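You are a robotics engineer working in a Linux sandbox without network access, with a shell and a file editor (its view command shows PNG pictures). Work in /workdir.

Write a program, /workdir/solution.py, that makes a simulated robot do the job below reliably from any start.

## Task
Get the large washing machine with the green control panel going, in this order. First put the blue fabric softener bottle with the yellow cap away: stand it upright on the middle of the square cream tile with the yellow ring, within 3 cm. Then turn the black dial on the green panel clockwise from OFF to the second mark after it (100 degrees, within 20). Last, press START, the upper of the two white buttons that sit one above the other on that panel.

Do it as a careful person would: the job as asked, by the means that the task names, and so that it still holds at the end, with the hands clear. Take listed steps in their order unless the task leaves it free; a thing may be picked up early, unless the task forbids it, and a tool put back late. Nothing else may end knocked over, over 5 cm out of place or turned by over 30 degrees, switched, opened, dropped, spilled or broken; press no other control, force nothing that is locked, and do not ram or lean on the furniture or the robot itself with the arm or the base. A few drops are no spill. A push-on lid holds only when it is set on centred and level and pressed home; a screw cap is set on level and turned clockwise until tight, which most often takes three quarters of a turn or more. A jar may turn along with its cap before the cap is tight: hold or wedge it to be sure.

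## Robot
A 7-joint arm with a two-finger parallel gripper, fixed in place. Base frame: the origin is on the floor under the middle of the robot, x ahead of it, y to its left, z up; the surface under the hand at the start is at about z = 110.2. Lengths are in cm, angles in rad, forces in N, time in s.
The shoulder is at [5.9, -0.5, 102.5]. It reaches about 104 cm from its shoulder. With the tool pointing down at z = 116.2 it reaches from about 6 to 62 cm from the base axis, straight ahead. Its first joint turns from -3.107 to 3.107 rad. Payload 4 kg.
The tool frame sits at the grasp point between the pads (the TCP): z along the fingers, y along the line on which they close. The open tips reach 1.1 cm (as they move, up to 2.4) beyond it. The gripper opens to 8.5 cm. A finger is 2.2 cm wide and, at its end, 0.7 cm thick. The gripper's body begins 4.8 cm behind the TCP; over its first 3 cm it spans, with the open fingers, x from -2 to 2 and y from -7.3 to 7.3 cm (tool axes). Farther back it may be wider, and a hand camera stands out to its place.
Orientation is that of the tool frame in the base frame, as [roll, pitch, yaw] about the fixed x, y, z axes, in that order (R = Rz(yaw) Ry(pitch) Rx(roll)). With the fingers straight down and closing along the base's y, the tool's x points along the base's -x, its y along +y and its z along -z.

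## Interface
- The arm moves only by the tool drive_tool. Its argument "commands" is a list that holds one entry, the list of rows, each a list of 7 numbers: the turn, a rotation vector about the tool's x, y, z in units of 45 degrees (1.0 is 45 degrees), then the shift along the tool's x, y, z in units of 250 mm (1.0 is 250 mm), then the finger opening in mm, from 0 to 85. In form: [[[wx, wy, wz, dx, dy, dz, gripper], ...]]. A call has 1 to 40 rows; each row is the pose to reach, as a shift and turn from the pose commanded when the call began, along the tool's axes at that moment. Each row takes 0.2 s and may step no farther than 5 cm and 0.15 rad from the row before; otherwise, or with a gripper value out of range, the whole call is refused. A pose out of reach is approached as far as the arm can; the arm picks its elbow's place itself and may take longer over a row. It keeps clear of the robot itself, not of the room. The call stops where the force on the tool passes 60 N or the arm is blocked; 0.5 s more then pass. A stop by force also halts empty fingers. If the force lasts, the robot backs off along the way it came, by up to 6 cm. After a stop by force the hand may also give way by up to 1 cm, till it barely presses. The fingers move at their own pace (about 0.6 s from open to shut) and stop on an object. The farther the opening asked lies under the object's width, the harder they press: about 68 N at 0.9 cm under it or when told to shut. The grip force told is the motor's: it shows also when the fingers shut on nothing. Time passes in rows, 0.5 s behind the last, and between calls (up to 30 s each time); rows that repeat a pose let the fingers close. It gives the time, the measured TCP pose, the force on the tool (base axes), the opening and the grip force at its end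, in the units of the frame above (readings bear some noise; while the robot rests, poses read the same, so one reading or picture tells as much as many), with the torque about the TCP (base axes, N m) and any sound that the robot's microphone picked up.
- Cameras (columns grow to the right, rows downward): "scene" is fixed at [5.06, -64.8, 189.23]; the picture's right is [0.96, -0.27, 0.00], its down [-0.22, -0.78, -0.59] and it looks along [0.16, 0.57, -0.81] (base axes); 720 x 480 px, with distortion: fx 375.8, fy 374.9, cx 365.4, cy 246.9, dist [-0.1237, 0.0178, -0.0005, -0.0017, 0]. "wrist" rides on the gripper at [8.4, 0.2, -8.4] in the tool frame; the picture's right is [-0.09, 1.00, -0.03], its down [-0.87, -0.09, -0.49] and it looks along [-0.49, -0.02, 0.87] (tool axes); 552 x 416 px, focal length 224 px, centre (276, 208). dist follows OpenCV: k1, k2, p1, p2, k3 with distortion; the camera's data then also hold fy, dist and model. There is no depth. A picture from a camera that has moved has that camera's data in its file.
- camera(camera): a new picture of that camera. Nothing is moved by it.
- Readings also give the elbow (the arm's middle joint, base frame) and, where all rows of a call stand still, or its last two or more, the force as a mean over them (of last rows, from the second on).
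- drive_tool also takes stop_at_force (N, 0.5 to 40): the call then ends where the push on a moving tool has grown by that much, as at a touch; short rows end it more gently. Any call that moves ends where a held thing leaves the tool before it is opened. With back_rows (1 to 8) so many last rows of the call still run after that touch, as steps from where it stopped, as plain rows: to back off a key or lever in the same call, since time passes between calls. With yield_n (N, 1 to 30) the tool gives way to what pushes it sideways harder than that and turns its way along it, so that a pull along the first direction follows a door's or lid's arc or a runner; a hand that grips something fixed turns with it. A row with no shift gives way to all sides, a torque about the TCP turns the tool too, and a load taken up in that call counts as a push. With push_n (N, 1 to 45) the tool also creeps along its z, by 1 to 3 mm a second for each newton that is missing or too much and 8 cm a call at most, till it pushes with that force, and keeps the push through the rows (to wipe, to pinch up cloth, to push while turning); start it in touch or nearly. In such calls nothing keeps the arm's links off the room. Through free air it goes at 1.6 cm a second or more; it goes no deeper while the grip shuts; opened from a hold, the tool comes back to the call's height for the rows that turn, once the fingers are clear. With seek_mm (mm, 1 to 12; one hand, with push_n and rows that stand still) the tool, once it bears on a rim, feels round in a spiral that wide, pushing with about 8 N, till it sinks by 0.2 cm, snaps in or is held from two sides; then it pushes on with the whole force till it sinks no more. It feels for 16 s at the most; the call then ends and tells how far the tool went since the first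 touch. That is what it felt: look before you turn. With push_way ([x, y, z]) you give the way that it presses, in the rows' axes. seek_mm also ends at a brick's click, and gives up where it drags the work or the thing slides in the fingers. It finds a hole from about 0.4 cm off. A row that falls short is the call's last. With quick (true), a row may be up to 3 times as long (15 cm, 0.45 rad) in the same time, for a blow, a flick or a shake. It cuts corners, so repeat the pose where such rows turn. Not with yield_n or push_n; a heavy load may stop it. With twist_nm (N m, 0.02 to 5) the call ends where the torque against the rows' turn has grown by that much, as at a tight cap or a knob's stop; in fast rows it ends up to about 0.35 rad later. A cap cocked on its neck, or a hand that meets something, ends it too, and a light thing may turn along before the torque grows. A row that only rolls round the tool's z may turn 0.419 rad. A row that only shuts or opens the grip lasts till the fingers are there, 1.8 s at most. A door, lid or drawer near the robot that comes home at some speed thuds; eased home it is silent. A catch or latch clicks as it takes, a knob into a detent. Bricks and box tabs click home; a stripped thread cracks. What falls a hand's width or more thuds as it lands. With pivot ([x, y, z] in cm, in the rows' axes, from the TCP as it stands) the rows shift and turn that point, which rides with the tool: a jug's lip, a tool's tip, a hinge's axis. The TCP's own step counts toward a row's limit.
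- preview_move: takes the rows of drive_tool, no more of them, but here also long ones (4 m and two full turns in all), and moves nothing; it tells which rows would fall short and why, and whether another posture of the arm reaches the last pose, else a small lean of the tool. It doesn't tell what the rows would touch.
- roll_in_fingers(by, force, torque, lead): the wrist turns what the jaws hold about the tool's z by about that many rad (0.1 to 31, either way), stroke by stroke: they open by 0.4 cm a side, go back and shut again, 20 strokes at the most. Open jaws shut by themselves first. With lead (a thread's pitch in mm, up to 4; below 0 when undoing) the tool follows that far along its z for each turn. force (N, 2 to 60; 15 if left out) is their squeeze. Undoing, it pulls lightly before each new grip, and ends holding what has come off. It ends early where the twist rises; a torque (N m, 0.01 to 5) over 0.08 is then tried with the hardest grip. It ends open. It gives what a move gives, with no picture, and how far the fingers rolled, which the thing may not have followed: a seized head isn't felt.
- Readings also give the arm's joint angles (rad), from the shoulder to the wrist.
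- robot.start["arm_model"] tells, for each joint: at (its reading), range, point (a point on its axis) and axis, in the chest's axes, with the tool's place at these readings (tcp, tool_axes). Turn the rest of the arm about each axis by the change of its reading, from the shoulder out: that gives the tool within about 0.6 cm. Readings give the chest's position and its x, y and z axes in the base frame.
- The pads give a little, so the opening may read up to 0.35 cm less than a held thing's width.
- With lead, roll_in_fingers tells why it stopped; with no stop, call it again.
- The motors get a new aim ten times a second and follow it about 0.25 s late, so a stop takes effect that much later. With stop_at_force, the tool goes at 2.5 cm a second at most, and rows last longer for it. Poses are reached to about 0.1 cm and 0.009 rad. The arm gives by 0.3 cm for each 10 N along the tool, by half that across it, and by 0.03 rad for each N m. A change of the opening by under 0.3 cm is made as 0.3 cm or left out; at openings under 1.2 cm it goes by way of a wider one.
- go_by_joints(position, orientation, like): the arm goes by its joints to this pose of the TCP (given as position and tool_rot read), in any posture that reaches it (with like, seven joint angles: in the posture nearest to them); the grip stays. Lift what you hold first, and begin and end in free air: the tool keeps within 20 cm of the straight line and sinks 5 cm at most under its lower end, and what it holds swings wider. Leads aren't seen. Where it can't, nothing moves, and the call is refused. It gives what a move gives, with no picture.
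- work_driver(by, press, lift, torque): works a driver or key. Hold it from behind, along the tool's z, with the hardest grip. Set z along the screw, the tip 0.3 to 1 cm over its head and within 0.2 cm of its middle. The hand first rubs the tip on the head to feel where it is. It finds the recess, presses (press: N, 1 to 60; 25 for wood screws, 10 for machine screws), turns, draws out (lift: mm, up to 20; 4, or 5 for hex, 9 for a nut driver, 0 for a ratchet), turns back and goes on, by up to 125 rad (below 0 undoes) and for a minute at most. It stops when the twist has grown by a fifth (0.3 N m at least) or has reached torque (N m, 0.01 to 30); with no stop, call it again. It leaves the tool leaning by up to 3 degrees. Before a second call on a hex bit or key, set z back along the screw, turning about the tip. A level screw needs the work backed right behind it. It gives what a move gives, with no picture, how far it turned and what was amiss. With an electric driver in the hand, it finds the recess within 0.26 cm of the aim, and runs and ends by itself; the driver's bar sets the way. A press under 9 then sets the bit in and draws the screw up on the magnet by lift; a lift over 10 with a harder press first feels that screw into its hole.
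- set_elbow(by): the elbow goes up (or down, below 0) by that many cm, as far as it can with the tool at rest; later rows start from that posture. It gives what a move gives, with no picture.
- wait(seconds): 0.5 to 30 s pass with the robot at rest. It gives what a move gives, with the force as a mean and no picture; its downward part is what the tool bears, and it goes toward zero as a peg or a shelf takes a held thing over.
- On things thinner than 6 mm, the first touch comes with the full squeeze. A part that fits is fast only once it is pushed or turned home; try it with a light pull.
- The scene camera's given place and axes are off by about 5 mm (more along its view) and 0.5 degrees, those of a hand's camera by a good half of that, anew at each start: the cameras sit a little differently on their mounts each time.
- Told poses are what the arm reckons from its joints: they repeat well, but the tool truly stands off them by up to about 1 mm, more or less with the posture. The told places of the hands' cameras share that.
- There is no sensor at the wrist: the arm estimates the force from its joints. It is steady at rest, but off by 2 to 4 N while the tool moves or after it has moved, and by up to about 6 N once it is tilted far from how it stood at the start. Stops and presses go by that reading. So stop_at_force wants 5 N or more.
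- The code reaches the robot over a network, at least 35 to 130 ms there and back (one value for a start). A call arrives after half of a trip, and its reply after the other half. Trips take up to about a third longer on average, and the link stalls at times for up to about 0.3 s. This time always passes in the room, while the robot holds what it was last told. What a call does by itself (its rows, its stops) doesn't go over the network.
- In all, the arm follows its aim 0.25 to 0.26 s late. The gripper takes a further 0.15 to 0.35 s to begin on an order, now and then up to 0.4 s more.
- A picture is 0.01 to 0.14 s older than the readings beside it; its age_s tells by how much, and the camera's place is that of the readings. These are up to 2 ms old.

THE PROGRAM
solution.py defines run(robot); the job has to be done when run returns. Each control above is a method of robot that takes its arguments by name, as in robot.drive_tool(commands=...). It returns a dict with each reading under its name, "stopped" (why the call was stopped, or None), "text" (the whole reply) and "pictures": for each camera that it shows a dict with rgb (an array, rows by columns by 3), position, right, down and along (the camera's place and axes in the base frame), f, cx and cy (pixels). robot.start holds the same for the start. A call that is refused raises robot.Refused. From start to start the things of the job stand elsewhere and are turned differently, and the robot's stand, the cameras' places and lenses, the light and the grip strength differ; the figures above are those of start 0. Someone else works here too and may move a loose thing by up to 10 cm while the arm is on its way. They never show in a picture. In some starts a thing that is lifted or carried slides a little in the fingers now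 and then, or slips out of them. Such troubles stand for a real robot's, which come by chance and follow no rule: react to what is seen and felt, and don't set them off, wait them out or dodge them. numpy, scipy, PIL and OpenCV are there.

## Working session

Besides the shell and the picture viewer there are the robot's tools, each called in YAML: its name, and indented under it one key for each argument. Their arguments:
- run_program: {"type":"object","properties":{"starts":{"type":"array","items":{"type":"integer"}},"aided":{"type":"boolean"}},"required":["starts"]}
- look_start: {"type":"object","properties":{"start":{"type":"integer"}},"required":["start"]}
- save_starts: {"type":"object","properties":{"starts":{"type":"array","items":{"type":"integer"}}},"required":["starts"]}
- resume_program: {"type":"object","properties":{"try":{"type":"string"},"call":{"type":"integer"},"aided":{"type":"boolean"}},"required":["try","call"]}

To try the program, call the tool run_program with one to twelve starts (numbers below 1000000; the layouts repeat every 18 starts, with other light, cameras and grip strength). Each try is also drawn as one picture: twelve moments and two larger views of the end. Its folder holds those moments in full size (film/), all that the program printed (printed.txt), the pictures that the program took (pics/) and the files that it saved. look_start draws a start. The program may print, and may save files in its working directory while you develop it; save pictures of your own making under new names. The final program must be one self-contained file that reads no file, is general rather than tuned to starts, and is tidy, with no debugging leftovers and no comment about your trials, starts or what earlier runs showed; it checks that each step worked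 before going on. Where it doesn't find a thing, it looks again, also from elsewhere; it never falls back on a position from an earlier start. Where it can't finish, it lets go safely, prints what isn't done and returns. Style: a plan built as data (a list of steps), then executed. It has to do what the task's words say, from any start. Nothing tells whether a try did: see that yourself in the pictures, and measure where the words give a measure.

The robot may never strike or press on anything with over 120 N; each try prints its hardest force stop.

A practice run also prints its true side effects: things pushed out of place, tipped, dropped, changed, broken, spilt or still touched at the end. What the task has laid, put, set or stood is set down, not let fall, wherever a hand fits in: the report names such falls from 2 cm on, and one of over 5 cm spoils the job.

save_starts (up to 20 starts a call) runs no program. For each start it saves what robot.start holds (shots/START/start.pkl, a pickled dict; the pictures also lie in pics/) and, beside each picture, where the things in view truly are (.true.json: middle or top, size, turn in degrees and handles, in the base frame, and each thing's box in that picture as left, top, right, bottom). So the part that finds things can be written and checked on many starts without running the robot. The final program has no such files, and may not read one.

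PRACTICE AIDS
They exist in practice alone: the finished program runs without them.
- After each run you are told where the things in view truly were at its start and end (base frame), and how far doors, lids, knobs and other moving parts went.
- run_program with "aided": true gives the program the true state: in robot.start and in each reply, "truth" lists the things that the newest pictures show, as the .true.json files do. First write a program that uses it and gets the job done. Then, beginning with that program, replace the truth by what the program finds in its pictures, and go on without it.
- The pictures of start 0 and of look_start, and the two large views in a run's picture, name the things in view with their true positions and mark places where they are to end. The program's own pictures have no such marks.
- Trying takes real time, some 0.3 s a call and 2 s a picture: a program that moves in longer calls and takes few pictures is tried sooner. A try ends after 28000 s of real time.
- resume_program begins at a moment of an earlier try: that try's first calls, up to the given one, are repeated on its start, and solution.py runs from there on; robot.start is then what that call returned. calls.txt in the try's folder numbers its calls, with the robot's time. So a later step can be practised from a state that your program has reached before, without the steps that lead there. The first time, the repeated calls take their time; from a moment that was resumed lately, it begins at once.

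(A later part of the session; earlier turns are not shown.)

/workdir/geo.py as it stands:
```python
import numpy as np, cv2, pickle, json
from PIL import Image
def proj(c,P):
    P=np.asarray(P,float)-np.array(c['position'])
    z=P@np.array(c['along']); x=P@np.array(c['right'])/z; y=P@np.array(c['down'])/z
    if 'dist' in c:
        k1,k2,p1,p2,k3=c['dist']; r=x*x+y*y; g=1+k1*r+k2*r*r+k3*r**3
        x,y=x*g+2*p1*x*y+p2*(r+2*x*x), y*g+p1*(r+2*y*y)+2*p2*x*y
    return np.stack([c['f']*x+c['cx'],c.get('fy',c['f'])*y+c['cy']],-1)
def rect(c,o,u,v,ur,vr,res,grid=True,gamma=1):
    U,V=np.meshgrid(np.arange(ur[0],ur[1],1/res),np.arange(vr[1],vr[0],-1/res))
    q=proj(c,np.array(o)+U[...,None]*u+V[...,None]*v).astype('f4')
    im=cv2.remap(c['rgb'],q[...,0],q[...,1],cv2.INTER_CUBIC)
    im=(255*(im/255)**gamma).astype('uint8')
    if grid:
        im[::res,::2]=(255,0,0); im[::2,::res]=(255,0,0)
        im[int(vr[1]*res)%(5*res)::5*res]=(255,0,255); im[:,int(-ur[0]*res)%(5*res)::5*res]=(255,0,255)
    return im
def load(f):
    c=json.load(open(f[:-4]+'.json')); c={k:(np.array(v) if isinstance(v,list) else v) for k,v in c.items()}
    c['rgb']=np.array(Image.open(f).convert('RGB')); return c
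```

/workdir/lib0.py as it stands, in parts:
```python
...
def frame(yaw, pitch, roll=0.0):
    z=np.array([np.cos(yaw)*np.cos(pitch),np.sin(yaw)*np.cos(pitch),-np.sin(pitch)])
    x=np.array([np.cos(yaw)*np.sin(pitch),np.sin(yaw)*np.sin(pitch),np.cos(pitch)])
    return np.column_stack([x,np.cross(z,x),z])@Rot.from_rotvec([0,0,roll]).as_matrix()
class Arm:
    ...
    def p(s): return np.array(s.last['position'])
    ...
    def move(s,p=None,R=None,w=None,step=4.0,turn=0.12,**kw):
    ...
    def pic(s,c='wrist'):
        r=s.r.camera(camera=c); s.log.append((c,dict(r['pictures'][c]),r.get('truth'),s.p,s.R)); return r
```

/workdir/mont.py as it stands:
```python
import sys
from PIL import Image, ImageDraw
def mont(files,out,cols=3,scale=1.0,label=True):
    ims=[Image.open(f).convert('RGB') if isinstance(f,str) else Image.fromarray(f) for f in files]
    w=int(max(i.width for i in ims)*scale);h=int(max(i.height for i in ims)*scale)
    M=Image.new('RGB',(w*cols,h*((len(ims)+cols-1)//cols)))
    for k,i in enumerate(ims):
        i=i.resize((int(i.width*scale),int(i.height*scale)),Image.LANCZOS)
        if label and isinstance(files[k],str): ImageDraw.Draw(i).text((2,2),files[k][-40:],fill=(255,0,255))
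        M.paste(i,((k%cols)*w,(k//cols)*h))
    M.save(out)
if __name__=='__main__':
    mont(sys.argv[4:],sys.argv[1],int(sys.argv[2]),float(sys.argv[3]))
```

run_program:
  starts: [0]
  aided: true

```text
start 0: the program ran to its end; ended at 82 s after 61 calls; force stops 0; side effects: none; picture: runs/004_start0/film.png
truly, at the start (base frame, cm): fabric softener middle [70.7, -16.8, 123.4], turned -110.0 degrees; glazed wall tile middle [46.8, -33.9, 110.7], turned 155.0 degrees; large washer cycle dial middle [96.3, 10.4, 119.2], turned to 0.0 degrees (shut 0.0, open 250.0); large washer start button middle [94.2, -22.5, 119.9], slid to -0.0 (shut 0.0, open 0.3); enamel dish middle [46.9, 4.0, 112.0], turned 167.0 degrees; large washer lid middle [62.5, -12.4, 109.8], turned to -0.0 degrees (shut 0.0, open 100.0); lid middle [70.7, -16.8, 135.1], turned -110.0 degrees
truly, at the end (base frame, cm): fabric softener middle [46.9, -34.1, 124.3], turned -136.0 degrees; glazed wall tile middle [46.8, -34.0, 110.7], turned 155.0 degrees; large washer cycle dial middle [96.3, 10.4, 119.2], turned to 98.8 degrees (shut 0.0, open 250.0); large washer start button middle [94.2, -22.5, 119.9], slid to -0.0 (shut 0.0, open 0.3); large washer extra rinse button middle [92.2, -22.3, 114.2], slid to -0.0 (shut 0.0, open 0.3); large washer temperature button middle [94.3, -2.5, 114.7], slid to -0.0 (shut 0.0, open 0.3); large washer lid middle [62.5, -12.4, 109.8], turned to -0.0 degrees (shut 0.0, open 100.0); hanging rag middle [96.2, -22.1, 156.1], its own corners [[100.4, -22.8, 141.5], [92.1, -19.4, 140.8], [90.8, -20.7, 141.9], [99.9, -23.3, 140.9]], 8% lying open; lid middle [46.9, -34.1, 136.0], turned -136.0 degrees
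truly, parts that move: large washer cycle dial turns from 0 (shut) to 250 (open) degrees: 0 at the start, 0 to 99.5 on the way, 98.8 at the end; large washer start button slides from 0 (shut) to 3 (open) mm: -0 at the start, -0 to 3 on the way, -0 at the end; large washer lid turns from 0 (shut) to 100 (open) degrees: -0 at the start, -0 to -0 on the way, -0 at the end; large washer extra rinse button slides from 0 (shut) to 3 (open) mm: -0 at the start, -0 to -0 on the way, -0 at the end; large washer temperature button slides from 0 (shut) to 3 (open) mm: -0 at the start, -0 to -0 on the way, -0 at the end; clothespin jaw turns from 0 (shut) to 14 (open) degrees: -0 at the start, -0 to -0 on the way, -0 at the end; black cabinet right door turns from 0 (shut) to 80 (open) degrees: 0 at the start, 0 to 0 on the way, 0 at the end
.8
move [ 84.5  11.6 123.6] | clock: 66.6; position: [84.44, 11.64, 123.61]; ft_force: [4.1, -2.2, -2.5]; moment: [0.04, -0.07, -0.06]; width: 0.0; finger_force: 48.8; joint angles: [0.086, 0.536, -0.351, 1.216, 1.328, 0.532, -1.278] | None [] 1.5
move [ 84.5 -21.6 123.4] | clock: 69.1; position: [84.45, -21.52, 123.37]; ft_force: [4.1, -1.4, -3.3]; moment: [-0.25, -0.36, -0.19]; width: 0.0; finger_force: 48.6; joint angles: [-0.602, 0.602, -0.616, 1.176, 1.019, 0.318, -0.733] | None [] 2.5
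move [ 90.2 -22.1 121.4] | clock: 70.3; position: [90.2, -22.18, 121.33]; ft_force: [3.8, -3.1, -2.4]; moment: [-0.24, -0.21, 0.06]; width: 0.0; finger_force: 48.6; joint angles: [-0.517, 0.759, -0.611, 0.962, 1.016, 0.374, -0.653] | None [] 1.1
move [ 93.  -22.4 120.3] | clock: 74.3; position: [91.94, -22.28, 120.78]; ft_force: [1.1, -1.7, -1.4]; moment: [-0.33, -0.08, -0.01]; width: 0.0; finger_force: 48.9; joint angles: [-0.501, 0.815, -0.634, 0.883, 0.998, 0.394, -0.597]; heard: click; stopped in row 16: the force on the tool changed by as much as was asked; the commanded pose now lies on the row's line, as far along as the tool got | stopped in row 16: the force on the tool changed by as much as was asked; the commanded pose now lies on the row's line, as far along as the tool got [] 4.1
[0.25]
move [ 92.9 -22.4 120.4] | clock: 76.5; position: [92.02, -22.33, 120.77]; ft_force: [0.3, -1.6, -1.0]; moment: [-0.31, -0.1, -0.07]; width: 0.0; finger_force: 49.4; joint angles: [-0.499, 0.815, -0.632, 0.88, 0.995, 0.394, -0.595]; stopped in row 7: the force on the tool changed by as much as was asked; the commanded pose now lies on the row's line, as far along as the tool got | stopped in row 7: the force on the tool changed by as much as was asked; the commanded pose now lies on the row's line, as far along as the tool got [] 2.8
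[0.3]
move [ 84.5 -21.6 123.4] | clock: 77.7; position: [84.58, -21.63, 123.34]; ft_force: [3.7, -1.8, -2.5]; moment: [-0.32, -0.19, -0.2]; width: 0.0; finger_force: 48.6; joint angles: [-0.583, 0.597, -0.571, 1.18, 0.983, 0.291, -0.712] | None [] 1.4
clock: 81.5
position: [84.62, -21.6, 123.33]
tool_rot: [3.127, -1.223, -0.232]
ft_force: [3.8, -1.9, -2.5]
mean force: [3.79, -1.81, -2.58]
moment: [-0.33, -0.27, -0.12]
width: 0.0
finger_force: 48.5
joint angles: [-0.583, 0.597, -0.572, 1.178, 0.983, 0.293, -0.709]
elbow: [25.21, -13.39, 137.51]
chest position: [-0.01, -0.01, 102.46]
chest axes: [[1.0, 0.0, 0.0], [0.0, 1.0, 0.0], [0.0, 0.0, 1.0]]
```

```bash
cd /workdir; sed -e 's/joint angles: [^]]*\]//' runs/004_start0/printed.txt | head -64 | cut -c1-330; P=runs/004_start0/pics; ls $P | grep png | tr '\n' ' '; python mont.py m.png 4 0.75 $(ls $P/*wrist.png | tail -n +3 | head -20)
```

```text
move [ 36.9  -5.3 124.8] | clock: 1.2; position: [36.87, -5.3, 124.77]; ft_force: [0.8, 0.0, -0.3]; moment: [0.04, 0.21, 0.09]; width: 8.52; finger_force: 0.1;  | None [] 1.1
cap [ 70.7 -16.8 134.9]
move [ 63.5 -14.9 137.9] | clock: 13.0; position: [63.61, -14.88, 138.09]; ft_force: [4.3, -2.3, -2.6]; moment: [-0.28, 0.01, 0.14]; width: 8.52; finger_force: 0.2;  | None [] 2.2
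cap [ 70.7 -16.8 134.9]
move [ 63.5 -14.9 137.9] | clock: 13.9; position: [63.49, -14.83, 137.99]; ft_force: [4.0, -3.0, -1.7]; moment: [-0.01, -0.15, 0.15]; width: 8.52; finger_force: 0.1;  | None [] 0.7
move [ 70.7 -16.8 134.9] | clock: 15.6; position: [70.72, -16.89, 134.8]; ft_force: [4.8, -1.2, -3.2]; moment: [-0.29, -0.35, -0.19]; width: 8.52; finger_force: 0.1;  | None [] 1.6
move [ 70.7 -16.9 134.8] | clock: 18.5; position: [70.74, -16.86, 134.85]; ft_force: [3.9, 0.0, -3.1]; mean force: [4.47, -0.85, -3.16]; moment: [-0.22, -0.19, -0.21]; width: 4.92; finger_force: 64.5;  | None [] 4.1
dict_keys(['stopped', 'text', 'clock', 'position', 'tool_rot', 'ft_force', 'mean force', 'moment', 'width', 'finger_force', 'joint angles', 'elbow', "joints allow a turn about the tool's z of", 'chest position', 'chest axes', 'truth', 'pictures'])
move [ 70.7 -16.9 137.4] | clock: 20.8; position: [70.77, -16.84, 137.25]; ft_force: [4.6, -1.1, -13.2]; moment: [-0.27, -0.16, -0.28]; width: 4.92; finger_force: 64.5;  | None [] 3.3
{'name': 'fabric softener', 'centre': [70.8, -16.9, 125.8], 'size': [11.2, 6.6, 26.3], 'yaw': -110.0, 'tilt': 0, 'foot_top_z': [112.6, 139.0]} {'name': 'lid', 'centre': [70.8, -16.9, 137.5], 'size': [5.0, 5.0, 3.6], 'yaw': -110.0, 'tilt': 0, 'foot_top_z': [135.7, 139.3]}
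move [ 46.8 -33.9 137.2] | clock: 25.3; position: [46.79, -33.98, 137.18]; ft_force: [3.6, -1.6, -13.0]; moment: [-0.43, -0.07, -0.04]; width: 4.92; finger_force: 64.7;  | None [] 6.0
{'name': 'fabric softener', 'centre': [46.8, -34.0, 125.7], 'size': [11.2, 6.6, 26.3], 'yaw': -136.0, 'tilt': 0, 'foot_top_z': [112.5, 138.9]} {'name': 'lid', 'centre': [46.8, -34.0, 137.4], 'size': [5.0, 5.0, 3.6], 'yaw': -136.0, 'tilt': 0, 'foot_top_z': [135.6, 139.2]} {'name': 'glazed wall tile', 'centre': [46.8, -33.9, 110.7
move [ 46.8 -34.  134.2] | clock: 28.3; position: [46.76, -33.98, 135.73]; ft_force: [2.5, -1.3, -8.2]; moment: [-0.46, 0.0, -0.14]; width: 4.92; finger_force: 65.3; ; stopped in row 11: the force on the tool changed by as much as was asked; the commanded pose now lies on the row's line, as far along as the tool got | stopped in
clock: 29.4
position: [46.77, -33.99, 135.74]
tool_rot: [-3.133, -1.187, -0.7]
ft_force: [2.6, -1.5, -9.9]
mean force: [2.59, -1.49, -9.3]
moment: [-0.44, 0.02, -0.13]
width: 4.92
finger_force: 65.4

elbow: [-1.6, 1.21, 143.79]
chest position: [-0.0, -0.02, 102.46]
chest axes: [[1.0, 0.0, -0.0001], [0.0, 1.0, 0.0001], [0.0001, -0.0001, 1.0]]
move [ 46.8 -34.  135.7] | clock: 31.6; position: [46.77, -33.97, 135.57]; ft_force: [2.0, -1.3, -2.5]; mean force: [2.32, -1.24, -3.95]; moment: [-0.36, -0.35, -0.19]; width: 8.52; finger_force: 0.1;  | None [] 2.2
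move [ 41.1 -29.2 138.6] | clock: 33.0; position: [41.06, -29.17, 138.68]; ft_force: [3.1, -1.9, -2.1]; moment: [-0.27, -0.13, -0.3]; width: 8.52; finger_force: 0.1;  | None [] 1.3
{'name': 'fabric softener', 'centre': [46.9, -34.1, 124.3], 'size': [11.2, 6.6, 26.3], 'yaw': -136.0, 'tilt': 0, 'foot_top_z': [111.1, 137.4]} {'name': 'lid', 'centre': [46.9, -34.1, 136.0], 'size': [5.0, 5.0, 3.6], 'yaw': -136.0, 'tilt': 0, 'foot_top_z': [134.2, 137.8]}
move [ 41.1 -29.2 144.7] | clock: 34.1; position: [41.14, -29.19, 144.61]; ft_force: [4.3, -1.8, -2.8]; moment: [-0.22, -0.15, -0.48]; width: 8.52; finger_force: 0.1;  | None [] 0.8
move [ 67.6  13.2 139.8] | clock: 37.5; position: [67.65, 13.11, 139.75]; ft_force: [5.4, -2.9, -2.2]; moment: [-0.23, -0.09, 0.09]; width: 8.52; finger_force: 0.2;  | None [] 2.5
move [ 88.2  11.2 122.2] | clock: 39.8; position: [88.24, 11.26, 122.31]; ft_force: [3.1, -2.7, -2.8]; moment: [-0.23, -0.39, 0.14]; width: 8.52; finger_force: 0.0;  | None [] 1.7
move [ 95.7  10.5 119.5] | clock: 43.9; position: [95.66, 10.51, 119.45]; ft_force: [3.3, -3.6, -2.5]; moment: [-0.2, -0.19, 0.04]; width: 6.52; finger_force: 0.1;  | None [] 3.2
move [ 95.7  10.5 119.4] | clock: 45.8; position: [95.66, 10.53, 119.44]; ft_force: [3.9, -7.1, 4.0]; mean force: [3.53, -3.47, -1.8]; moment: [0.38, 4.06, 3.46]; width: 5.6; finger_force: 67.7;  | None [] 2.2
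move [ 95.7  10.5 119.5] | clock: 47.1; position: [95.65, 10.51, 119.43]; ft_force: [-0.6, -3.5, -1.7]; moment: [-0.59, 0.68, 0.73]; width: 5.56; finger_force: 66.6;  | None [] 1.7
[9.2]
move [ 95.7  10.5 119.5] | clock: 48.5; position: [95.65, 10.5, 119.43]; ft_force: [0.2, -4.9, -3.0]; moment: [-0.18, 1.02, 1.86]; width: 5.56; finger_force: 66.7;  | None [] 1.9
[19.3]
move [ 95.7  10.5 119.5] | clock: 50.1; position: [95.65, 10.49, 119.44]; ft_force: [-0.3, -5.0, -5.2]; moment: [-0.23, 1.16, 3.02]; width: 5.56; finger_force: 67.1;  | None [] 2.2
[29.8]
move [ 95.7  10.5 119.5] | clock: 51.3; position: [95.65, 10.48, 119.45]; ft_force: [-5.2, -3.2, -6.5]; moment: [-0.43, -0.27, -0.58]; width: 5.56; finger_force: 66.3;  | None [] 1.9
[39.1]
move [ 95.7  10.5 119.5] | clock: 52.7; position: [95.65, 10.48, 119.45]; ft_force: [-2.4, 0.1, -5.8]; moment: [-1.26, -0.18, -2.43]; width: 5.56; finger_force: 66.9; ; heard: click | None [] 1.9
[49.3]
move [ 95.7  10.5 119.5] | clock: 53.9; position: [95.65, 10.47, 119.45]; ft_force: [-6.1, -2.0, -6.5]; moment: [-1.12, 0.08, -1.63]; width: 5.56; finger_force: 66.0;  | None [] 1.7
[59.0]
move [ 95.7  10.5 119.5] | clock: 55.1; position: [95.65, 10.46, 119.45]; ft_force: [-6.9, -6.3, -7.3]; moment: [-0.25, -0.42, 1.34]; width: 5.56; finger_force: 66.1;  | None [] 1.6
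[69.5]
move [ 95.7  10.5 119.5] | clock: 56.3; position: [95.63, 10.44, 119.45]; ft_force: [-9.1, -1.7, -6.1]; moment: [-1.17, 0.95, -1.9]; width: 5.56; finger_force: 66.2;  | None [] 1.6
[78.2]
move [ 95.7  10.5 119.5] | clock: 57.6; position: [95.63, 10.43, 119.46]; ft_force: [-14.4, -8.9, -11.0]; moment: [-0.58, -1.37, 1.8]; width: 5.56; finger_force: 66.7;  | None [] 2.1
[88.9]
move [ 95.7  10.5 119.5] | clock: 58.8; position: [95.63, 10.41, 119.46]; ft_force: [-14.8, -6.6, -10.3]; moment: [-0.5, -0.61, 0.24]; width: 5.56; finger_force: 66.0; ; heard: click | None [] 1.6
[99.2]
move [ 95.6  10.4 119.5] | clock: 61.0; position: [95.72, 10.21, 119.13]; ft_force: [5.0, -5.0, -7.2]; mean force: [4.57, -3.76, -5.53]; moment: [-0.21, -0.13, 0.0]; width: 6.44; finger_force: 0.1;  | None [] 2.6
move [ 92.   10.9 120.9] | clock: 62.6; position: [92.34, 11.31, 121.69]; ft_force: [4.8, -3.0, -2.7]; moment: [-0.18, -0.19, 0.23]; width: 6.48; finger_force: 0.0;  | None [] 1.5
move [ 92.   10.9 120.9] | clock: 64.8; position: [91.99, 10.75, 120.84]; ft_force: [4.1, -1.6, -2.5]; moment: [-0.27, -0.19, -0.02]; width: 6.48; finger_force: 0.1;  | None [] 1.8
move [ 84.5  11.6 123.6] | clock: 66.6; position: [84.44, 11.64, 123.61]; ft_force: [4.1, -2.2, -2.5]; moment: [0.04, -0.07, -0.06]; width: 0.0; finger_force: 48.8;  | None [] 1.5
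move [ 84.5 -21.6 123.4] | clock: 69.1; position: [84.45, -21.52, 123.37]; ft_force: [4.1, -1.4, -3.3]; moment: [-0.25, -0.36, -0.19]; width: 0.0; finger_force: 48.6;  | None [] 2.5
move [ 90.2 -22.1 121.4] | clock: 70.3; position: [90.2, -22.18, 121.33]; ft_force: [3.8, -3.1, -2.4]; moment: [-0.24, -0.21, 0.06]; width: 0.0; finger_force: 48.6;  | None [] 1.1
move [ 93.  -22.4 120.3] | clock: 74.3; position: [91.94, -22.28, 120.78]; ft_force: [1.1, -1.7, -1.4]; moment: [-0.33, -0.08, -0.01]; width: 0.0; finger_force: 48.9; ; heard: click; stopped in row 16: the force on the tool changed by as much as was asked; the commanded pose now lies on the row's line, as far along as the tool g
[0.25]
move [ 92.9 -22.4 120.4] | clock: 76.5; position: [92.02, -22.33, 120.77]; ft_force: [0.3, -1.6, -1.0]; moment: [-0.31, -0.1, -0.07]; width: 0.0; finger_force: 49.4; ; stopped in row 7: the force on the tool changed by as much as was asked; the commanded pose now lies on the row's line, as far along as the tool got | stopped in 
[0.3]
move [ 84.5 -21.6 123.4] | clock: 77.7; position: [84.58, -21.63, 123.34]; ft_force: [3.7, -1.8, -2.5]; moment: [-0.32, -0.19, -0.2]; width: 0.0; finger_force: 48.6;  | None [] 1.4
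000_scene.png 000_wrist.png 004_wrist.png 006_wrist.png 010_wrist.png 012_wrist.png 015_wrist.png 016_scene.png 018_wrist.png 019_scene.png 025_wrist.png 029_wrist.png 031_wrist.png 034_wrist.png 036_wrist.png 052_wrist.png 054_wrist.png 056_wrist.png 059_wrist.png 060_scene.png 062_wrist.png 064_wrist.png 067_wrist.png 069_wrist.png 070_scene.png 072_wrist.png 
```

View /workdir/m.png

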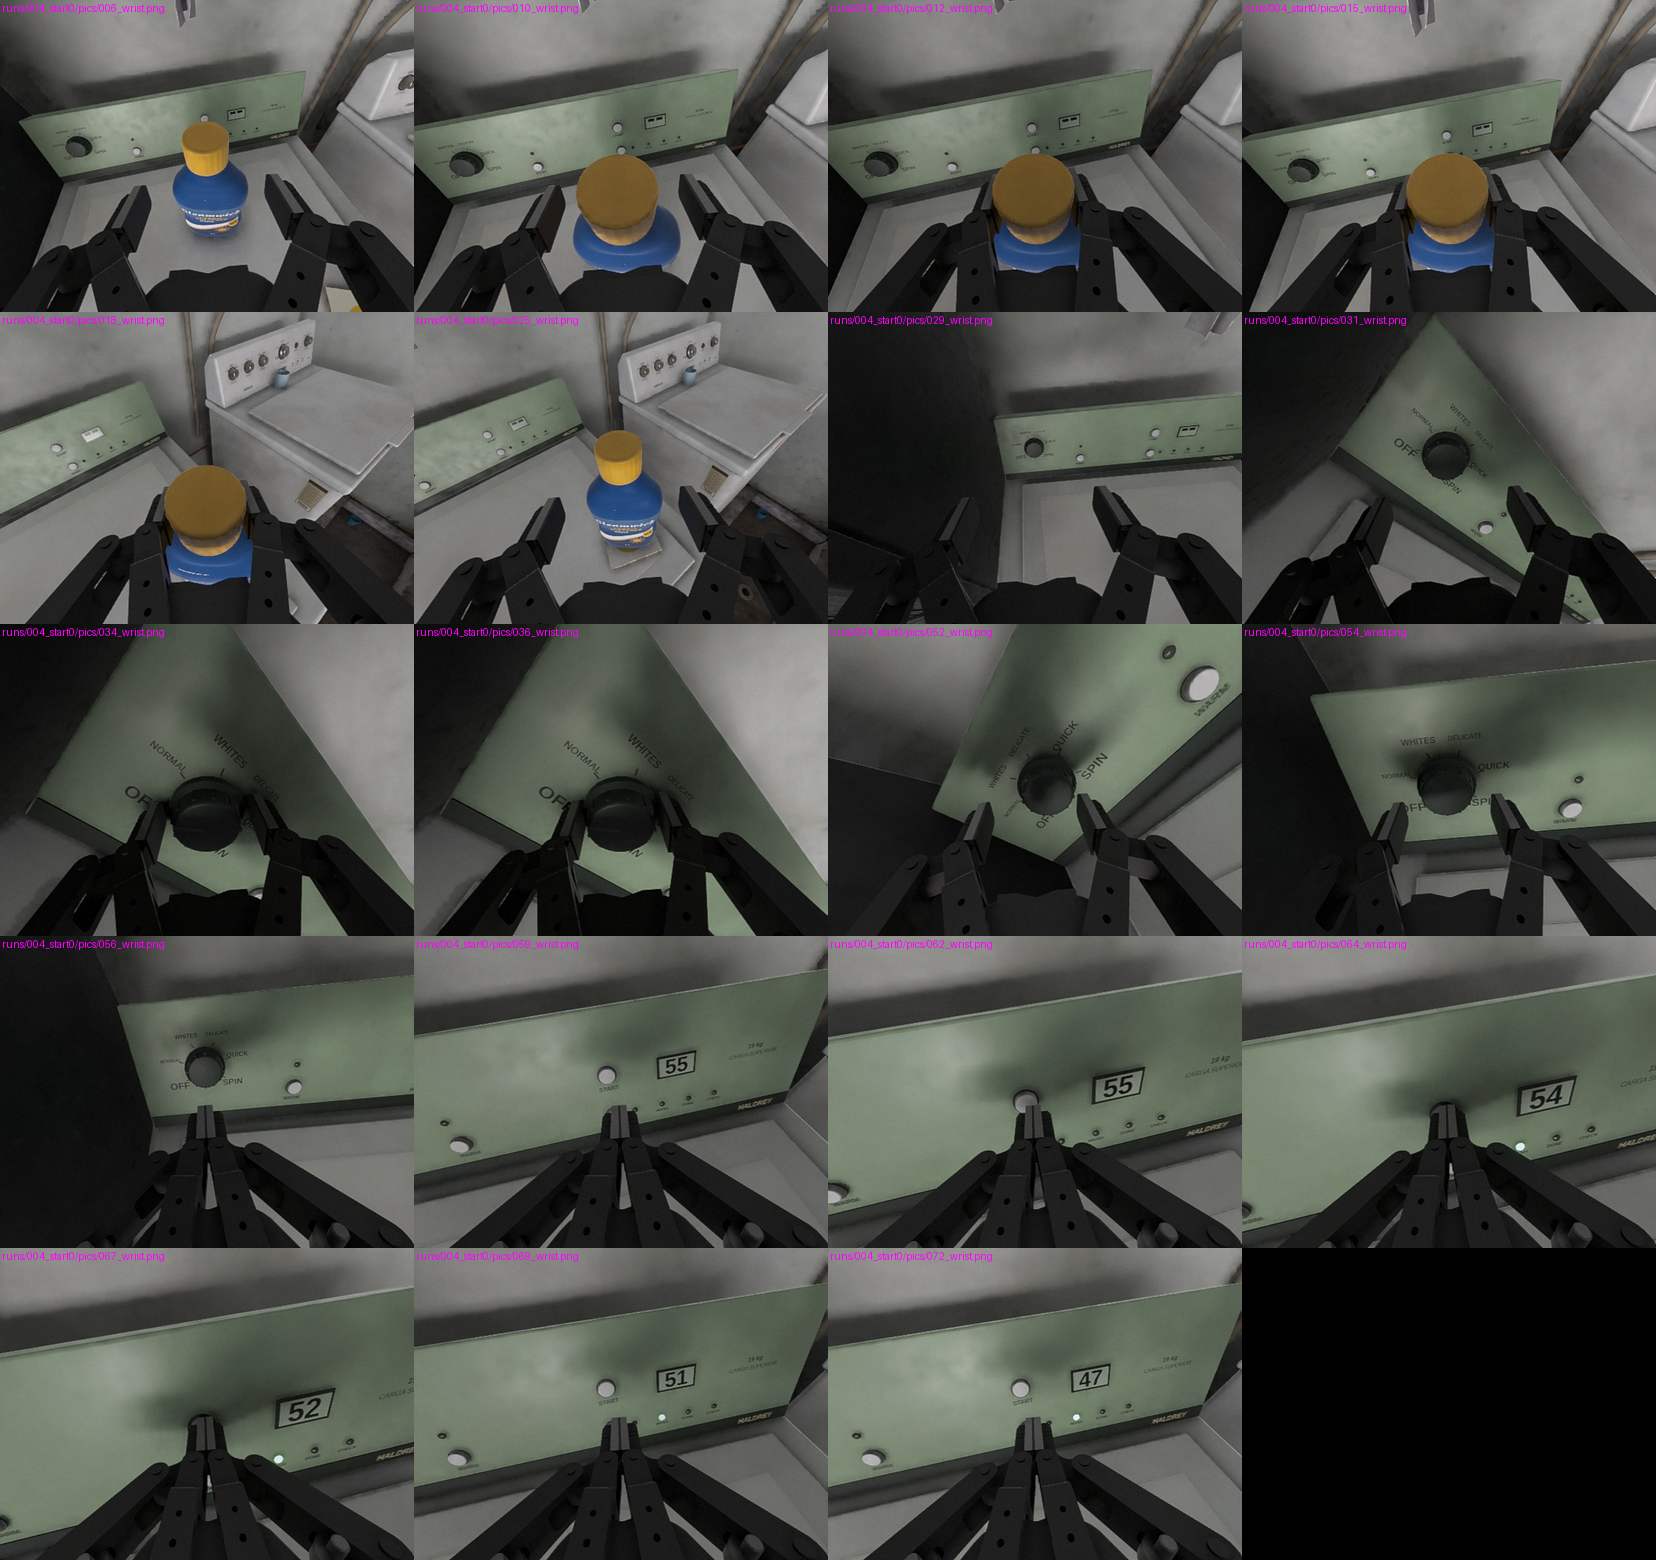

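```bash
cd /workdir; cat >> geo.py <<'E'
def ray(c,px):
    K=np.array([[c['f'],0,c['cx']],[0,c.get('fy',c['f']),c['cy']],[0,0,1.]])
    q=cv2.undistortPoints(np.array(px,float).reshape(-1,1,2),K,np.array(c.get('dist',np.zeros(5)),float))[:,0]
    d=q[:,:1]*c['right']+q[:,1:]*c['down']+c['along']; return (d/np.linalg.norm(d,axis=1,keepdims=True))[0]
def tri(obs):
    A=np.zeros((3,3));b=np.zeros(3)
    for c,px in obs:
        d=ray(c,px);M=np.eye(3)-np.outer(d,d);A+=M;b+=M@c['position']
    return np.linalg.solve(A,b)
def shot(s): return pickle.load(open(f'/workdir/shots/{s}/start.pkl','rb'))
def truth(s): return {o['name']:o for o in json.load(open(f'/workdir/shots/{s}/pics/000_scene.true.json'))['things']}
E
python - <<'E'
from geo import *
S=lambda s:shot(s)['pictures']['scene']
print('mast top',tri([(S(0),(222,103)),(S(6),(158,122)),(S(16),(203,113)),(S(4),(610,341))]))
print('mast foot',tri([(S(0),(280,270)),(S(6),(234,303)),(S(7),(80,452)),(S(4),(478,331))]))
print('head led',tri([(S(0),(223,50)),(S(6),(156,60)),(S(4),(707,277))]))
# line: planes in dial frame
def toW(s):
    D=truth(s)['large washer cycle dial']; a=np.arctan2(D['axis'][1],D['axis'][0])
    return np.array([[np.cos(a),np.sin(a),0],[-np.sin(a),np.cos(a),0],[0,0,1]]), np.array([*D['centre'][:2],D['centre'][2]-9])
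pl=[]
for s,a,b in [(4,(300,18),(700,242)),(9,(400,15),(535,460)),(10,(10,146),(200,117)),(11,(10,95),(560,131)),(12,(130,25),(710,293))]:
    R,o=toW(s); n=R@np.cross(ray(S(s),a),ray(S(s),b)); n/=np.linalg.norm(n); pl.append((n,n@R@(S(s)['position']-o)))
for x in (-100,-70,-40,-10):
    print(x,np.linalg.lstsq(np.array([n[1:] for n,d in pl]),np.array([d-n[0]*x for n,d in pl]),rcond=None)[0])
R,o=toW(0); print('cab pivot',R@(np.array([67.2,27.2,110])-o), 'rag',[(R@(np.array(p)-o)).round(1) for p in [[100.4, -22.8, 141.5], [92.1, -19.4, 140.8], [90.8, -20.7, 141.9]]])
E
cp lib0.py solution.py; cat >> solution.py <<'E'
def run(robot):
    a=Arm(robot); T={o['name']:o for o in robot.start['truth']}
    tags=[]
    def upd(tag,c='wrist'):
        T.update({o['name']:o for o in a.pic(c)['truth']})
        a.log[-1]=dict(tag=tag,cam=c,pic=a.log[-1][1],truth=dict(T),p=a.p,R=a.R,width=a.last['width'])
        b=T['fabric softener']
        print('##',tag,'bottle',b['centre'],b['yaw'],b['tilt'],'rel',np.round(np.array(b['centre'])-a.p,1),'tile',T['glazed wall tile']['centre'],'dish',T.get('enamel dish',{}).get('centre'),'dial',T['large washer cycle dial']['now'])
    try: job(robot,a,T,upd)
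    finally: pickle.dump(a.log,open('log.pkl','wb'))
def job(robot,a,T,upd):
    sh=np.array([6,0,102.5]); rad=np.radians
    az=lambda p:np.arctan2(p[1],p[0]-6)
    dial=T['large washer cycle dial']; ax=np.array(dial['axis']); yaw=np.arctan2(ax[1],ax[0])
    a.move(a.p+[0,0,10])
    h=az(T['fabric softener']['centre'])
    R=frame(h,rad(32)); p=sh+[38*np.cos(h),38*np.sin(h),41]
    a.last=robot.go_by_joints(position=list(p),orientation=list(Rot.from_matrix(R).as_euler('xyz')),like=[h,-0.3,0,1.3,0,1.0,0])
    print(a.last['joint angles'],a.last['elbow'])
    upd('V1'); upd('V1','scene')
    h=az(T['glazed wall tile']['centre'])
    a.move(sh+[40*np.cos(h),40*np.sin(h),41],frame(h,rad(30))); upd('V2')
    def capnow():
        cap=np.array(T['fabric softener']['centre']); cap[2]=T['fabric softener']['foot_top_z'][0]+24.3; return cap
    for k in range(3):
        cap=capnow(); R=frame(az(cap),rad(22))
        a.move(cap-9*R[:,2],R); upd('pre')
        if np.linalg.norm(cap-capnow())>0.5: continue
        a.move(cap,R,step=2); upd('at')
        if np.linalg.norm(cap-capnow())<0.5: break
        a.move(cap-9*R[:,2],R)
    a.move(w=0)
    a.move(a.p+[0,0,2.6],step=0.7); upd('lift')
    t=np.array(T['glazed wall tile']['centre']); t[2]=a.p[2]; p0=a.p
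    for f in (1/3,2/3,1):
        t[:2]=T['glazed wall tile']['centre'][:2]
        q=p0+(t-p0)*f; R=frame(az(q),rad(22))
        a.move(q,R,step=1.5,turn=0.05); upd('carry')
        if f>0.5: upd('carry','scene')
        if a.last['width']<3: break
    if a.last['width']>3:
        a.move(a.p-[0,0,3],step=0.2,stop_at_force=9)
    a.move(w=85); a.move(a.p-9*R[:,2],step=2); upd('off')
    a.move(a.p-6*np.array([np.cos(az(a.p)),np.sin(az(a.p)),0])); upd('off2'); upd('off2','scene')
    a.move(a.p+[0,0,6])
    D=np.array(dial['pivot']); F=frame(yaw,0); n=frame(yaw,rad(20))[:,2]
    a.move(D+F@[23,12,-34],frame(yaw,rad(25))); upd('P1')
    a.move(D-n*18+F@[0,12,0],frame(yaw,rad(20))); upd('P2')
    for roll in (50,0,-50):
        R=frame(yaw,rad(20),rad(roll)); a.move(D-n*9,R); upd('D%d'%roll)
    a.move(D-n*2.8,R,w=70,step=1,stop_at_force=10)
    a.move(w=38)
    for roll in (25,51):
        a.move(D-n*2.8,frame(yaw,rad(20),rad(roll)),turn=0.1)
    a.move(w=70); a.move(D-n*7,step=1); upd('Dafter')
    R=frame(yaw,rad(20))
    a.move(D-n*14,R,w=0)
    B=np.array(T['large washer start button']['handles'][0])
    R=frame(yaw-0.45,rad(20))
    a.move(B-R[:,2]*11,R); upd('B1')
    a.move(B-R[:,2]*2.3-n*3.5,R); upd('B2'); upd('B2','scene')
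    a.move(B-R[:,2]*2.3+n*1,R,step=0.2,stop_at_force=10)
    a.move(B-R[:,2]*11,R); upd('B3')
E
```

```text
mast top [ -5.95473619  19.85233171 139.86324153]
mast foot [-5.64418877 19.24769912 70.53688945]
head led [ -1.29057241  12.38515475 155.17575414]
-100 [10.79757566 70.86032526]
-70 [-1.93068371 67.47821708]
-40 [-14.65894308  64.0961089 ]
-10 [-27.38720244  60.71400072]
cab pivot [-30.56871789  13.95003536  -0.2       ] rag [array([  7.2, -32.7,  31.3]), array([ -1.3, -30.1,  30.6]), array([ -2.5, -31.5,  31.7])]
```

run_program:
  starts: [1,2,3,5,6,7,9,13,16,22,29,33]
  aided: true

```text
start 1: the program ran to its end; ended at 78 s after 55 calls; force stops 0; side effects: none; picture: runs/005_start1/film.png
truly, at the start (base frame, cm): fabric softener middle [76.7, 5.7, 124.5], turned -92.0 degrees; glazed wall tile middle [70.6, -18.5, 111.8], turned -162.0 degrees; large washer cycle dial middle [92.5, 25.8, 120.3], turned to 0.0 degrees (shut 0.0, open 250.0); large washer start button middle [96.7, -7.0, 121.0], slid to -0.0 (shut 0.0, open 0.3); large washer lid middle [63.6, -2.9, 110.8], turned to -0.0 degrees (shut 0.0, open 100.0); enamel dish middle [63.5, 17.8, 113.1], turned 132.0 degrees; lid middle [76.7, 5.7, 136.2], turned -92.0 degrees
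truly, at the end (base frame, cm): fabric softener middle [70.8, -18.6, 125.4], turned -113.0 degrees; glazed wall tile middle [70.6, -18.5, 111.8], turned -162.0 degrees; large washer cycle dial middle [92.5, 25.8, 120.3], turned to 100.0 degrees (shut 0.0, open 250.0); large washer start button middle [96.7, -7.0, 121.0], slid to -0.0 (shut 0.0, open 0.3); large washer extra rinse button middle [94.6, -7.2, 115.3], slid to -0.0 (shut 0.0, open 0.3); large washer temperature button middle [93.0, 12.8, 115.8], slid to -0.0 (shut 0.0, open 0.3); lid middle [70.8, -18.6, 137.1], turned -113.0 degrees; large washer lid middle [63.6, -2.9, 110.8], turned to -0.0 degrees (shut 0.0, open 100.0); enamel dish middle [63.5, 17.8, 113.1], turned 132.0 degrees; hanging rag middle [98.5, -6.2, 157.2], its own corners [[102.8, -6.1, 142.6], [93.9, -4.3, 141.9], [93.0, -5.8, 143.0], [102.4, -6.7, 142.0]], 8% lying open
truly, parts that move: large washer cycle dial turns from 0 (shut) to 250 (open) degrees: 0 at the start, 0 to 100.4 on the way, 100 at the end; large washer start button slides from 0 (shut) to 3 (open) mm: -0 at the start, -0 to 2.5 on the way, -0 at the end; large washer lid turns from 0 (shut) to 100 (open) degrees: -0 at the start, -0 to -0 on the way, -0 at the end; large washer extra rinse button slides from 0 (shut) to 3 (open) mm: -0 at the start, -0 to -0 on the way, -0 at the end; clothespin jaw turns from 0 (shut) to 14 (open) degrees: -0 at the start, -0 to -0 on the way, -0 at the end; clothespin jaw turns from 0 (shut) to 14 (open) degrees: -0 at the start, -0 to -0 on the way, -0 at the end; large washer temperature button slides from 0 (shut) to 3 (open) mm: -0 at the start, -0 to -0 on the way, -0 at the end; clothespin jaw turns from 0 (shut) to 14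 (open) degrees: -0 at the start, -0 to -0 on the way, -0 at the end
force: 0.0; joint angles: [0.48, 0.75, 0.218, 0.873, 0.457, 0.382, -1.541] | None [] 3.6
move [ 87.   25.3 122.3] | clock: 65.4; position: [87.87, 25.6, 121.88]; ft_force: [-0.8, 0.6, -2.4]; moment: [-0.03, -0.13, -0.02]; width: 7.05; finger_force: 0.1; joint angles: [0.532, 0.681, 0.271, 0.984, 0.476, 0.349, -1.583] | None [] 1.4
## Dafter bottle [70.8, -18.6, 125.4] -113.0 0 rel [-17.1 -44.2   3.5] tile [70.6, -18.5, 111.8] dish [63.5, 17.8, 113.1] dial 100.0
move [ 80.5  24.8 124.7] | clock: 67.7; position: [80.45, 24.8, 124.65]; ft_force: [0.1, -1.0, -1.5]; moment: [0.04, -0.1, 0.23]; width: 0.0; finger_force: 33.5; joint angles: [0.578, 0.482, 0.209, 1.239, 0.812, 0.347, -0.984] | None [] 2.5
move [ 86.6  -3.3 124.9] | clock: 69.9; position: [86.68, -3.28, 124.99]; ft_force: [-0.3, 0.9, -1.6]; moment: [-0.25, -0.03, 0.06]; width: 0.0; finger_force: 33.6; joint angles: [0.276, 0.572, 0.288, 1.08, 0.731, 0.478, -0.965] | None [] 3.1
## B1 bottle [70.8, -18.6, 125.4] -113.0 0 rel [-15.9 -15.3   0.4] tile [70.6, -18.5, 111.8] dish [63.5, 17.8, 113.1] dial 100.0
move [ 91.   -6.5 123.1] | clock: 71.1; position: [90.99, -6.62, 122.98]; ft_force: [-0.4, 1.0, -0.3]; moment: [-0.08, 0.12, 0.01]; width: 0.0; finger_force: 33.8; joint angles: [0.169, 0.686, 0.236, 0.944, 0.675, 0.456, -0.89] | None [] 1.4
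## B2 bottle [70.8, -18.6, 125.4] -113.0 0 rel [-20.2 -12.    2.4] tile [70.6, -18.5, 111.8] dish [63.5, 17.8, 113.1] dial 100.0
## B2 bottle [70.8, -18.6, 125.4] -113.0 0 rel [-20.2 -12.    2.4] tile [70.6, -18.5, 111.8] dish [63.5, 17.8, 113.1] dial 100.0
move [ 95.2  -6.1 121.5] | clock: 76.4; position: [94.39, -6.16, 121.92]; ft_force: [-3.7, 0.4, 0.6]; moment: [-0.06, 0.1, 0.05]; width: 0.0; finger_force: 33.6; joint angles: [0.133, 0.791, 0.185, 0.773, 0.634, 0.511, -0.824]; heard: click; stopped in row 22: the force on the tool changed by as much as was asked; the commanded pose now lies on the row's line, as far along as the tool got | stopped in row 22: the force on the tool changed by as much as was asked; the commanded pose now lies on the row's line, as far along as the tool got [] 6.8
move [ 86.6  -3.3 124.9] | clock: 77.8; position: [86.74, -3.31, 124.81]; ft_force: [0.2, 0.4, -0.1]; moment: [-0.03, 0.24, 0.03]; width: 0.0; finger_force: 32.9; joint angles: [0.283, 0.574, 0.305, 1.087, 0.714, 0.463, -0.96] | None [] 2.5
## B3 bottle [70.8, -18.6, 125.4] -113.0 0 rel [-15.9 -15.3   0.6] tile [70.6, -18.5, 111.8] dish [63.5, 17.8, 113.1] dial 100.0

start 2: the program ran to its end; ended at 69 s after 55 calls; force stops 0; side effects: none; picture: runs/005_start2/film.png
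truly, at the start (base frame, cm): fabric softener middle [65.6, 38.3, 123.1], turned -58.0 degrees; glazed wall tile middle [72.8, 26.2, 110.4], turned -139.0 degrees; large washer cycle dial middle [54.9, 76.7, 118.9], turned to 0.0 degrees (shut 0.0, open 250.0); large washer start button middle [78.1, 53.3, 119.6], slid to -0.0 (shut 0.0, open 0.3); large washer lid middle [49.4, 36.3, 109.5], turned to -0.0 degrees (shut 0.0, open 100.0); lid middle [65.6, 38.3, 134.8], turned -58.0 degrees
truly, at the end (base frame, cm): fabric softener middle [72.7, 26.1, 124.0], turned -69.0 degrees; glazed wall tile middle [72.8, 26.2, 110.4], turned -139.0 degrees; large washer cycle dial middle [54.9, 76.7, 118.9], turned to 100.2 degrees (shut 0.0, open 250.0); large washer start button middle [78.1, 53.3, 119.6], slid to -0.0 (shut 0.0, open 0.3); large washer extra rinse button middle [76.6, 51.9, 113.9], slid to -0.0 (shut 0.0, open 0.3); large washer temperature button middle [63.2, 66.7, 114.4], slid to -0.0 (shut 0.0, open 0.3); large washer lid middle [49.4, 36.3, 109.5], turned to -0.0 degrees (shut 0.0, open 100.0); lid middle [72.7, 26.1, 135.7], turned -69.0 degrees; enamel dish middle [44.9, 59.9, 111.7], turned -134.0 degrees; hanging rag middle [79.1, 55.1, 155.8], its own corners [[82.4, 57.7, 141.2], [74.4, 53.7, 140.5], [74.5, 51.9, 141.6], [82.5, 57.0, 140.6]], 8% lying open
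truly, parts that move: large washer cycle dial turns from 0 (shut) to 250 (open) degrees: 0 at the start, 0 to 100.3 on the way, 100.2 at the end; large washer start button slides from 0 (shut) to 3 (open) mm: -0 at the start, -0 to -0 on the way, -0 at the end; large washer lid turns from 0 (shut) to 100 (open) degrees: -0 at the start, -0 to -0 on the way, -0 at the end; large washer extra rinse button slides from 0 (shut) to 3 (open) mm: -0 at the start, -0 to -0 on the way, -0 at the end; clothespin jaw turns from 0 (shut) to 14 (open) degrees: 5.4 at the start, 5.4 to 5.4 on the way, 5.4 at the end; large washer temperature button slides from 0 (shut) to 3 (open) mm: -0 at the start, -0 to -0 on the way, -0 at the end
05]; width: 7.03; finger_force: 0.2; joint angles: [1.1, 0.806, -0.087, 0.81, 0.956, 0.515, -1.866] | None [] 2.6
move [ 50.9  72.9 120.9] | clock: 57.8; position: [51.31, 73.04, 120.68]; ft_force: [0.2, 1.5, 0.0]; moment: [0.01, 0.04, -0.04]; width: 6.99; finger_force: 0.0; joint angles: [1.134, 0.705, -0.028, 0.969, 0.997, 0.473, -1.962] | None [] 1.4
## Dafter bottle [72.7, 26.1, 124.0] -69.0 0 rel [ 21.4 -46.9   3.3] tile [72.8, 26.2, 110.4] dish [44.9, 59.9, 111.7] dial 100.2
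move [ 46.1  68.5 123.3] | clock: 60.0; position: [46.05, 68.52, 123.28]; ft_force: [0.7, 1.4, 0.2]; moment: [-0.32, 0.2, -0.04]; width: 0.0; finger_force: 32.3; joint angles: [1.143, 0.531, -0.103, 1.201, 1.192, 0.51, -1.265] | None [] 2.4
move [ 68.   50.  123.5] | clock: 62.1; position: [68.06, 50.03, 123.43]; ft_force: [1.0, 0.0, -1.5]; moment: [-0.29, -0.15, 0.07]; width: 0.0; finger_force: 32.3; joint angles: [0.894, 0.565, 0.033, 1.127, 1.101, 0.592, -1.255] | None [] 2.7
## B1 bottle [72.7, 26.1, 124.0] -69.0 0 rel [  4.6 -23.9   0.6] tile [72.8, 26.2, 110.4] dish [44.9, 59.9, 111.7] dial 100.2
move [ 73.4  50.1 121.7] | clock: 63.1; position: [73.46, 50.06, 121.77]; ft_force: [0.3, 0.1, -1.0]; moment: [-0.13, -0.04, 0.02]; width: 0.0; finger_force: 32.1; joint angles: [0.812, 0.672, 0.009, 0.995, 1.047, 0.557, -1.173] | None [] 1.3
## B2 bottle [72.7, 26.1, 124.0] -69.0 0 rel [ -0.8 -24.    2.2] tile [72.8, 26.2, 110.4] dish [44.9, 59.9, 111.7] dial 100.2
## B2 bottle [72.7, 26.1, 124.0] -69.0 0 rel [ -0.8 -24.    2.2] tile [72.8, 26.2, 110.4] dish [44.9, 59.9, 111.7] dial 100.2
move [ 76.5  53.  120.1] | clock: 68.1; position: [75.73, 52.22, 120.57]; ft_force: [-2.3, -2.1, -1.2]; moment: [-0.15, 0.06, 0.02]; width: 0.0; finger_force: 32.4; joint angles: [0.78, 0.768, -0.061, 0.852, 1.038, 0.599, -1.107]; stopped in row 21: the force on the tool changed by as much as was asked; the commanded pose now lies on the row's line, as far along as the tool got | stopped in row 21: the force on the tool changed by as much as was asked; the commanded pose now lies on the row's line, as far along as the tool got [] 5.9
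move [ 68.   50.  123.5] | clock: 69.4; position: [68.07, 50.05, 123.32]; ft_force: [0.8, -0.8, -0.4]; moment: [-0.13, 0.01, 0.26]; width: 0.0; finger_force: 32.4; joint angles: [0.894, 0.565, 0.028, 1.138, 1.131, 0.588, -1.283] | None [] 1.7
## B3 bottle [72.7, 26.1, 124.0] -69.0 0 rel [  4.6 -23.9   0.7] tile [72.8, 26.2, 110.4] dish [44.9, 59.9, 111.7] dial 100.2

start 3: the program crashed; ended at 1 s after 2 calls; force stops 0; side effects: none; picture: runs/005_start3/film.png
truly, at the start (base frame, cm): fabric softener middle [59.1, -57.8, 122.9], turned -152.0 degrees; glazed wall tile middle [20.2, -60.3, 110.2], turned 143.0 degrees; large washer cycle dial middle [80.0, -51.9, 118.8], turned to 0.0 degrees (shut 0.0, open 250.0); large washer start button middle [57.1, -75.6, 119.4], slid to -0.0 (shut 0.0, open 0.3); black cabinet right door middle [81.0, -8.6, 110.4], turned to 0.0 degrees (shut 0.0, open 80.0)
truly, at the end (base frame, cm): fabric softener middle [59.1, -57.8, 122.9], turned -152.0 degrees; glazed wall tile middle [20.2, -60.3, 110.2], turned 143.0 degrees; large washer cycle dial middle [80.0, -51.9, 118.8], turned to 0.0 degrees (shut 0.0, open 250.0); large washer start button middle [57.1, -75.6, 119.4], slid to -0.0 (shut 0.0, open 0.3); black cabinet right door middle [81.0, -8.6, 110.4], turned to 0.0 degrees (shut 0.0, open 80.0)
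truly, parts that move: large washer cycle dial turns from 0 (shut) to 250 (open) degrees: 0 at the start, 0 to 0 on the way, 0 at the end; large washer start button slides from 0 (shut) to 3 (open) mm: -0 at the start, -0 to -0 on the way, -0 at the end; black cabinet right door turns from 0 (shut) to 80 (open) degrees: 0 at the start, 0 to 0 on the way, 0 at the end
move [ 49.2   7.6 122.9] | clock: 1.2; position: [49.17, 7.56, 122.86]; ft_force: [1.4, 1.2, 0.0]; moment: [-0.12, 0.24, -0.11]; width: 8.51; finger_force: 0.0; joint angles: [-0.154, 0.421, -0.675, 0.808, 0.279, 1.983, 2.779] | None [] 1.1
Traceback (most recent call last):
  File "solution.py", line 35, in run
    try: job(robot,a,T,upd)
         ~~~^^^^^^^^^^^^^^^
  File "solution.py", line 44, in job
    a.last=robot.go_by_joints(position=list(p),orientation=list(Rot.from_matrix(R).as_euler('xyz')),like=[h,-0.3,0,1.3,0,1.0,0])
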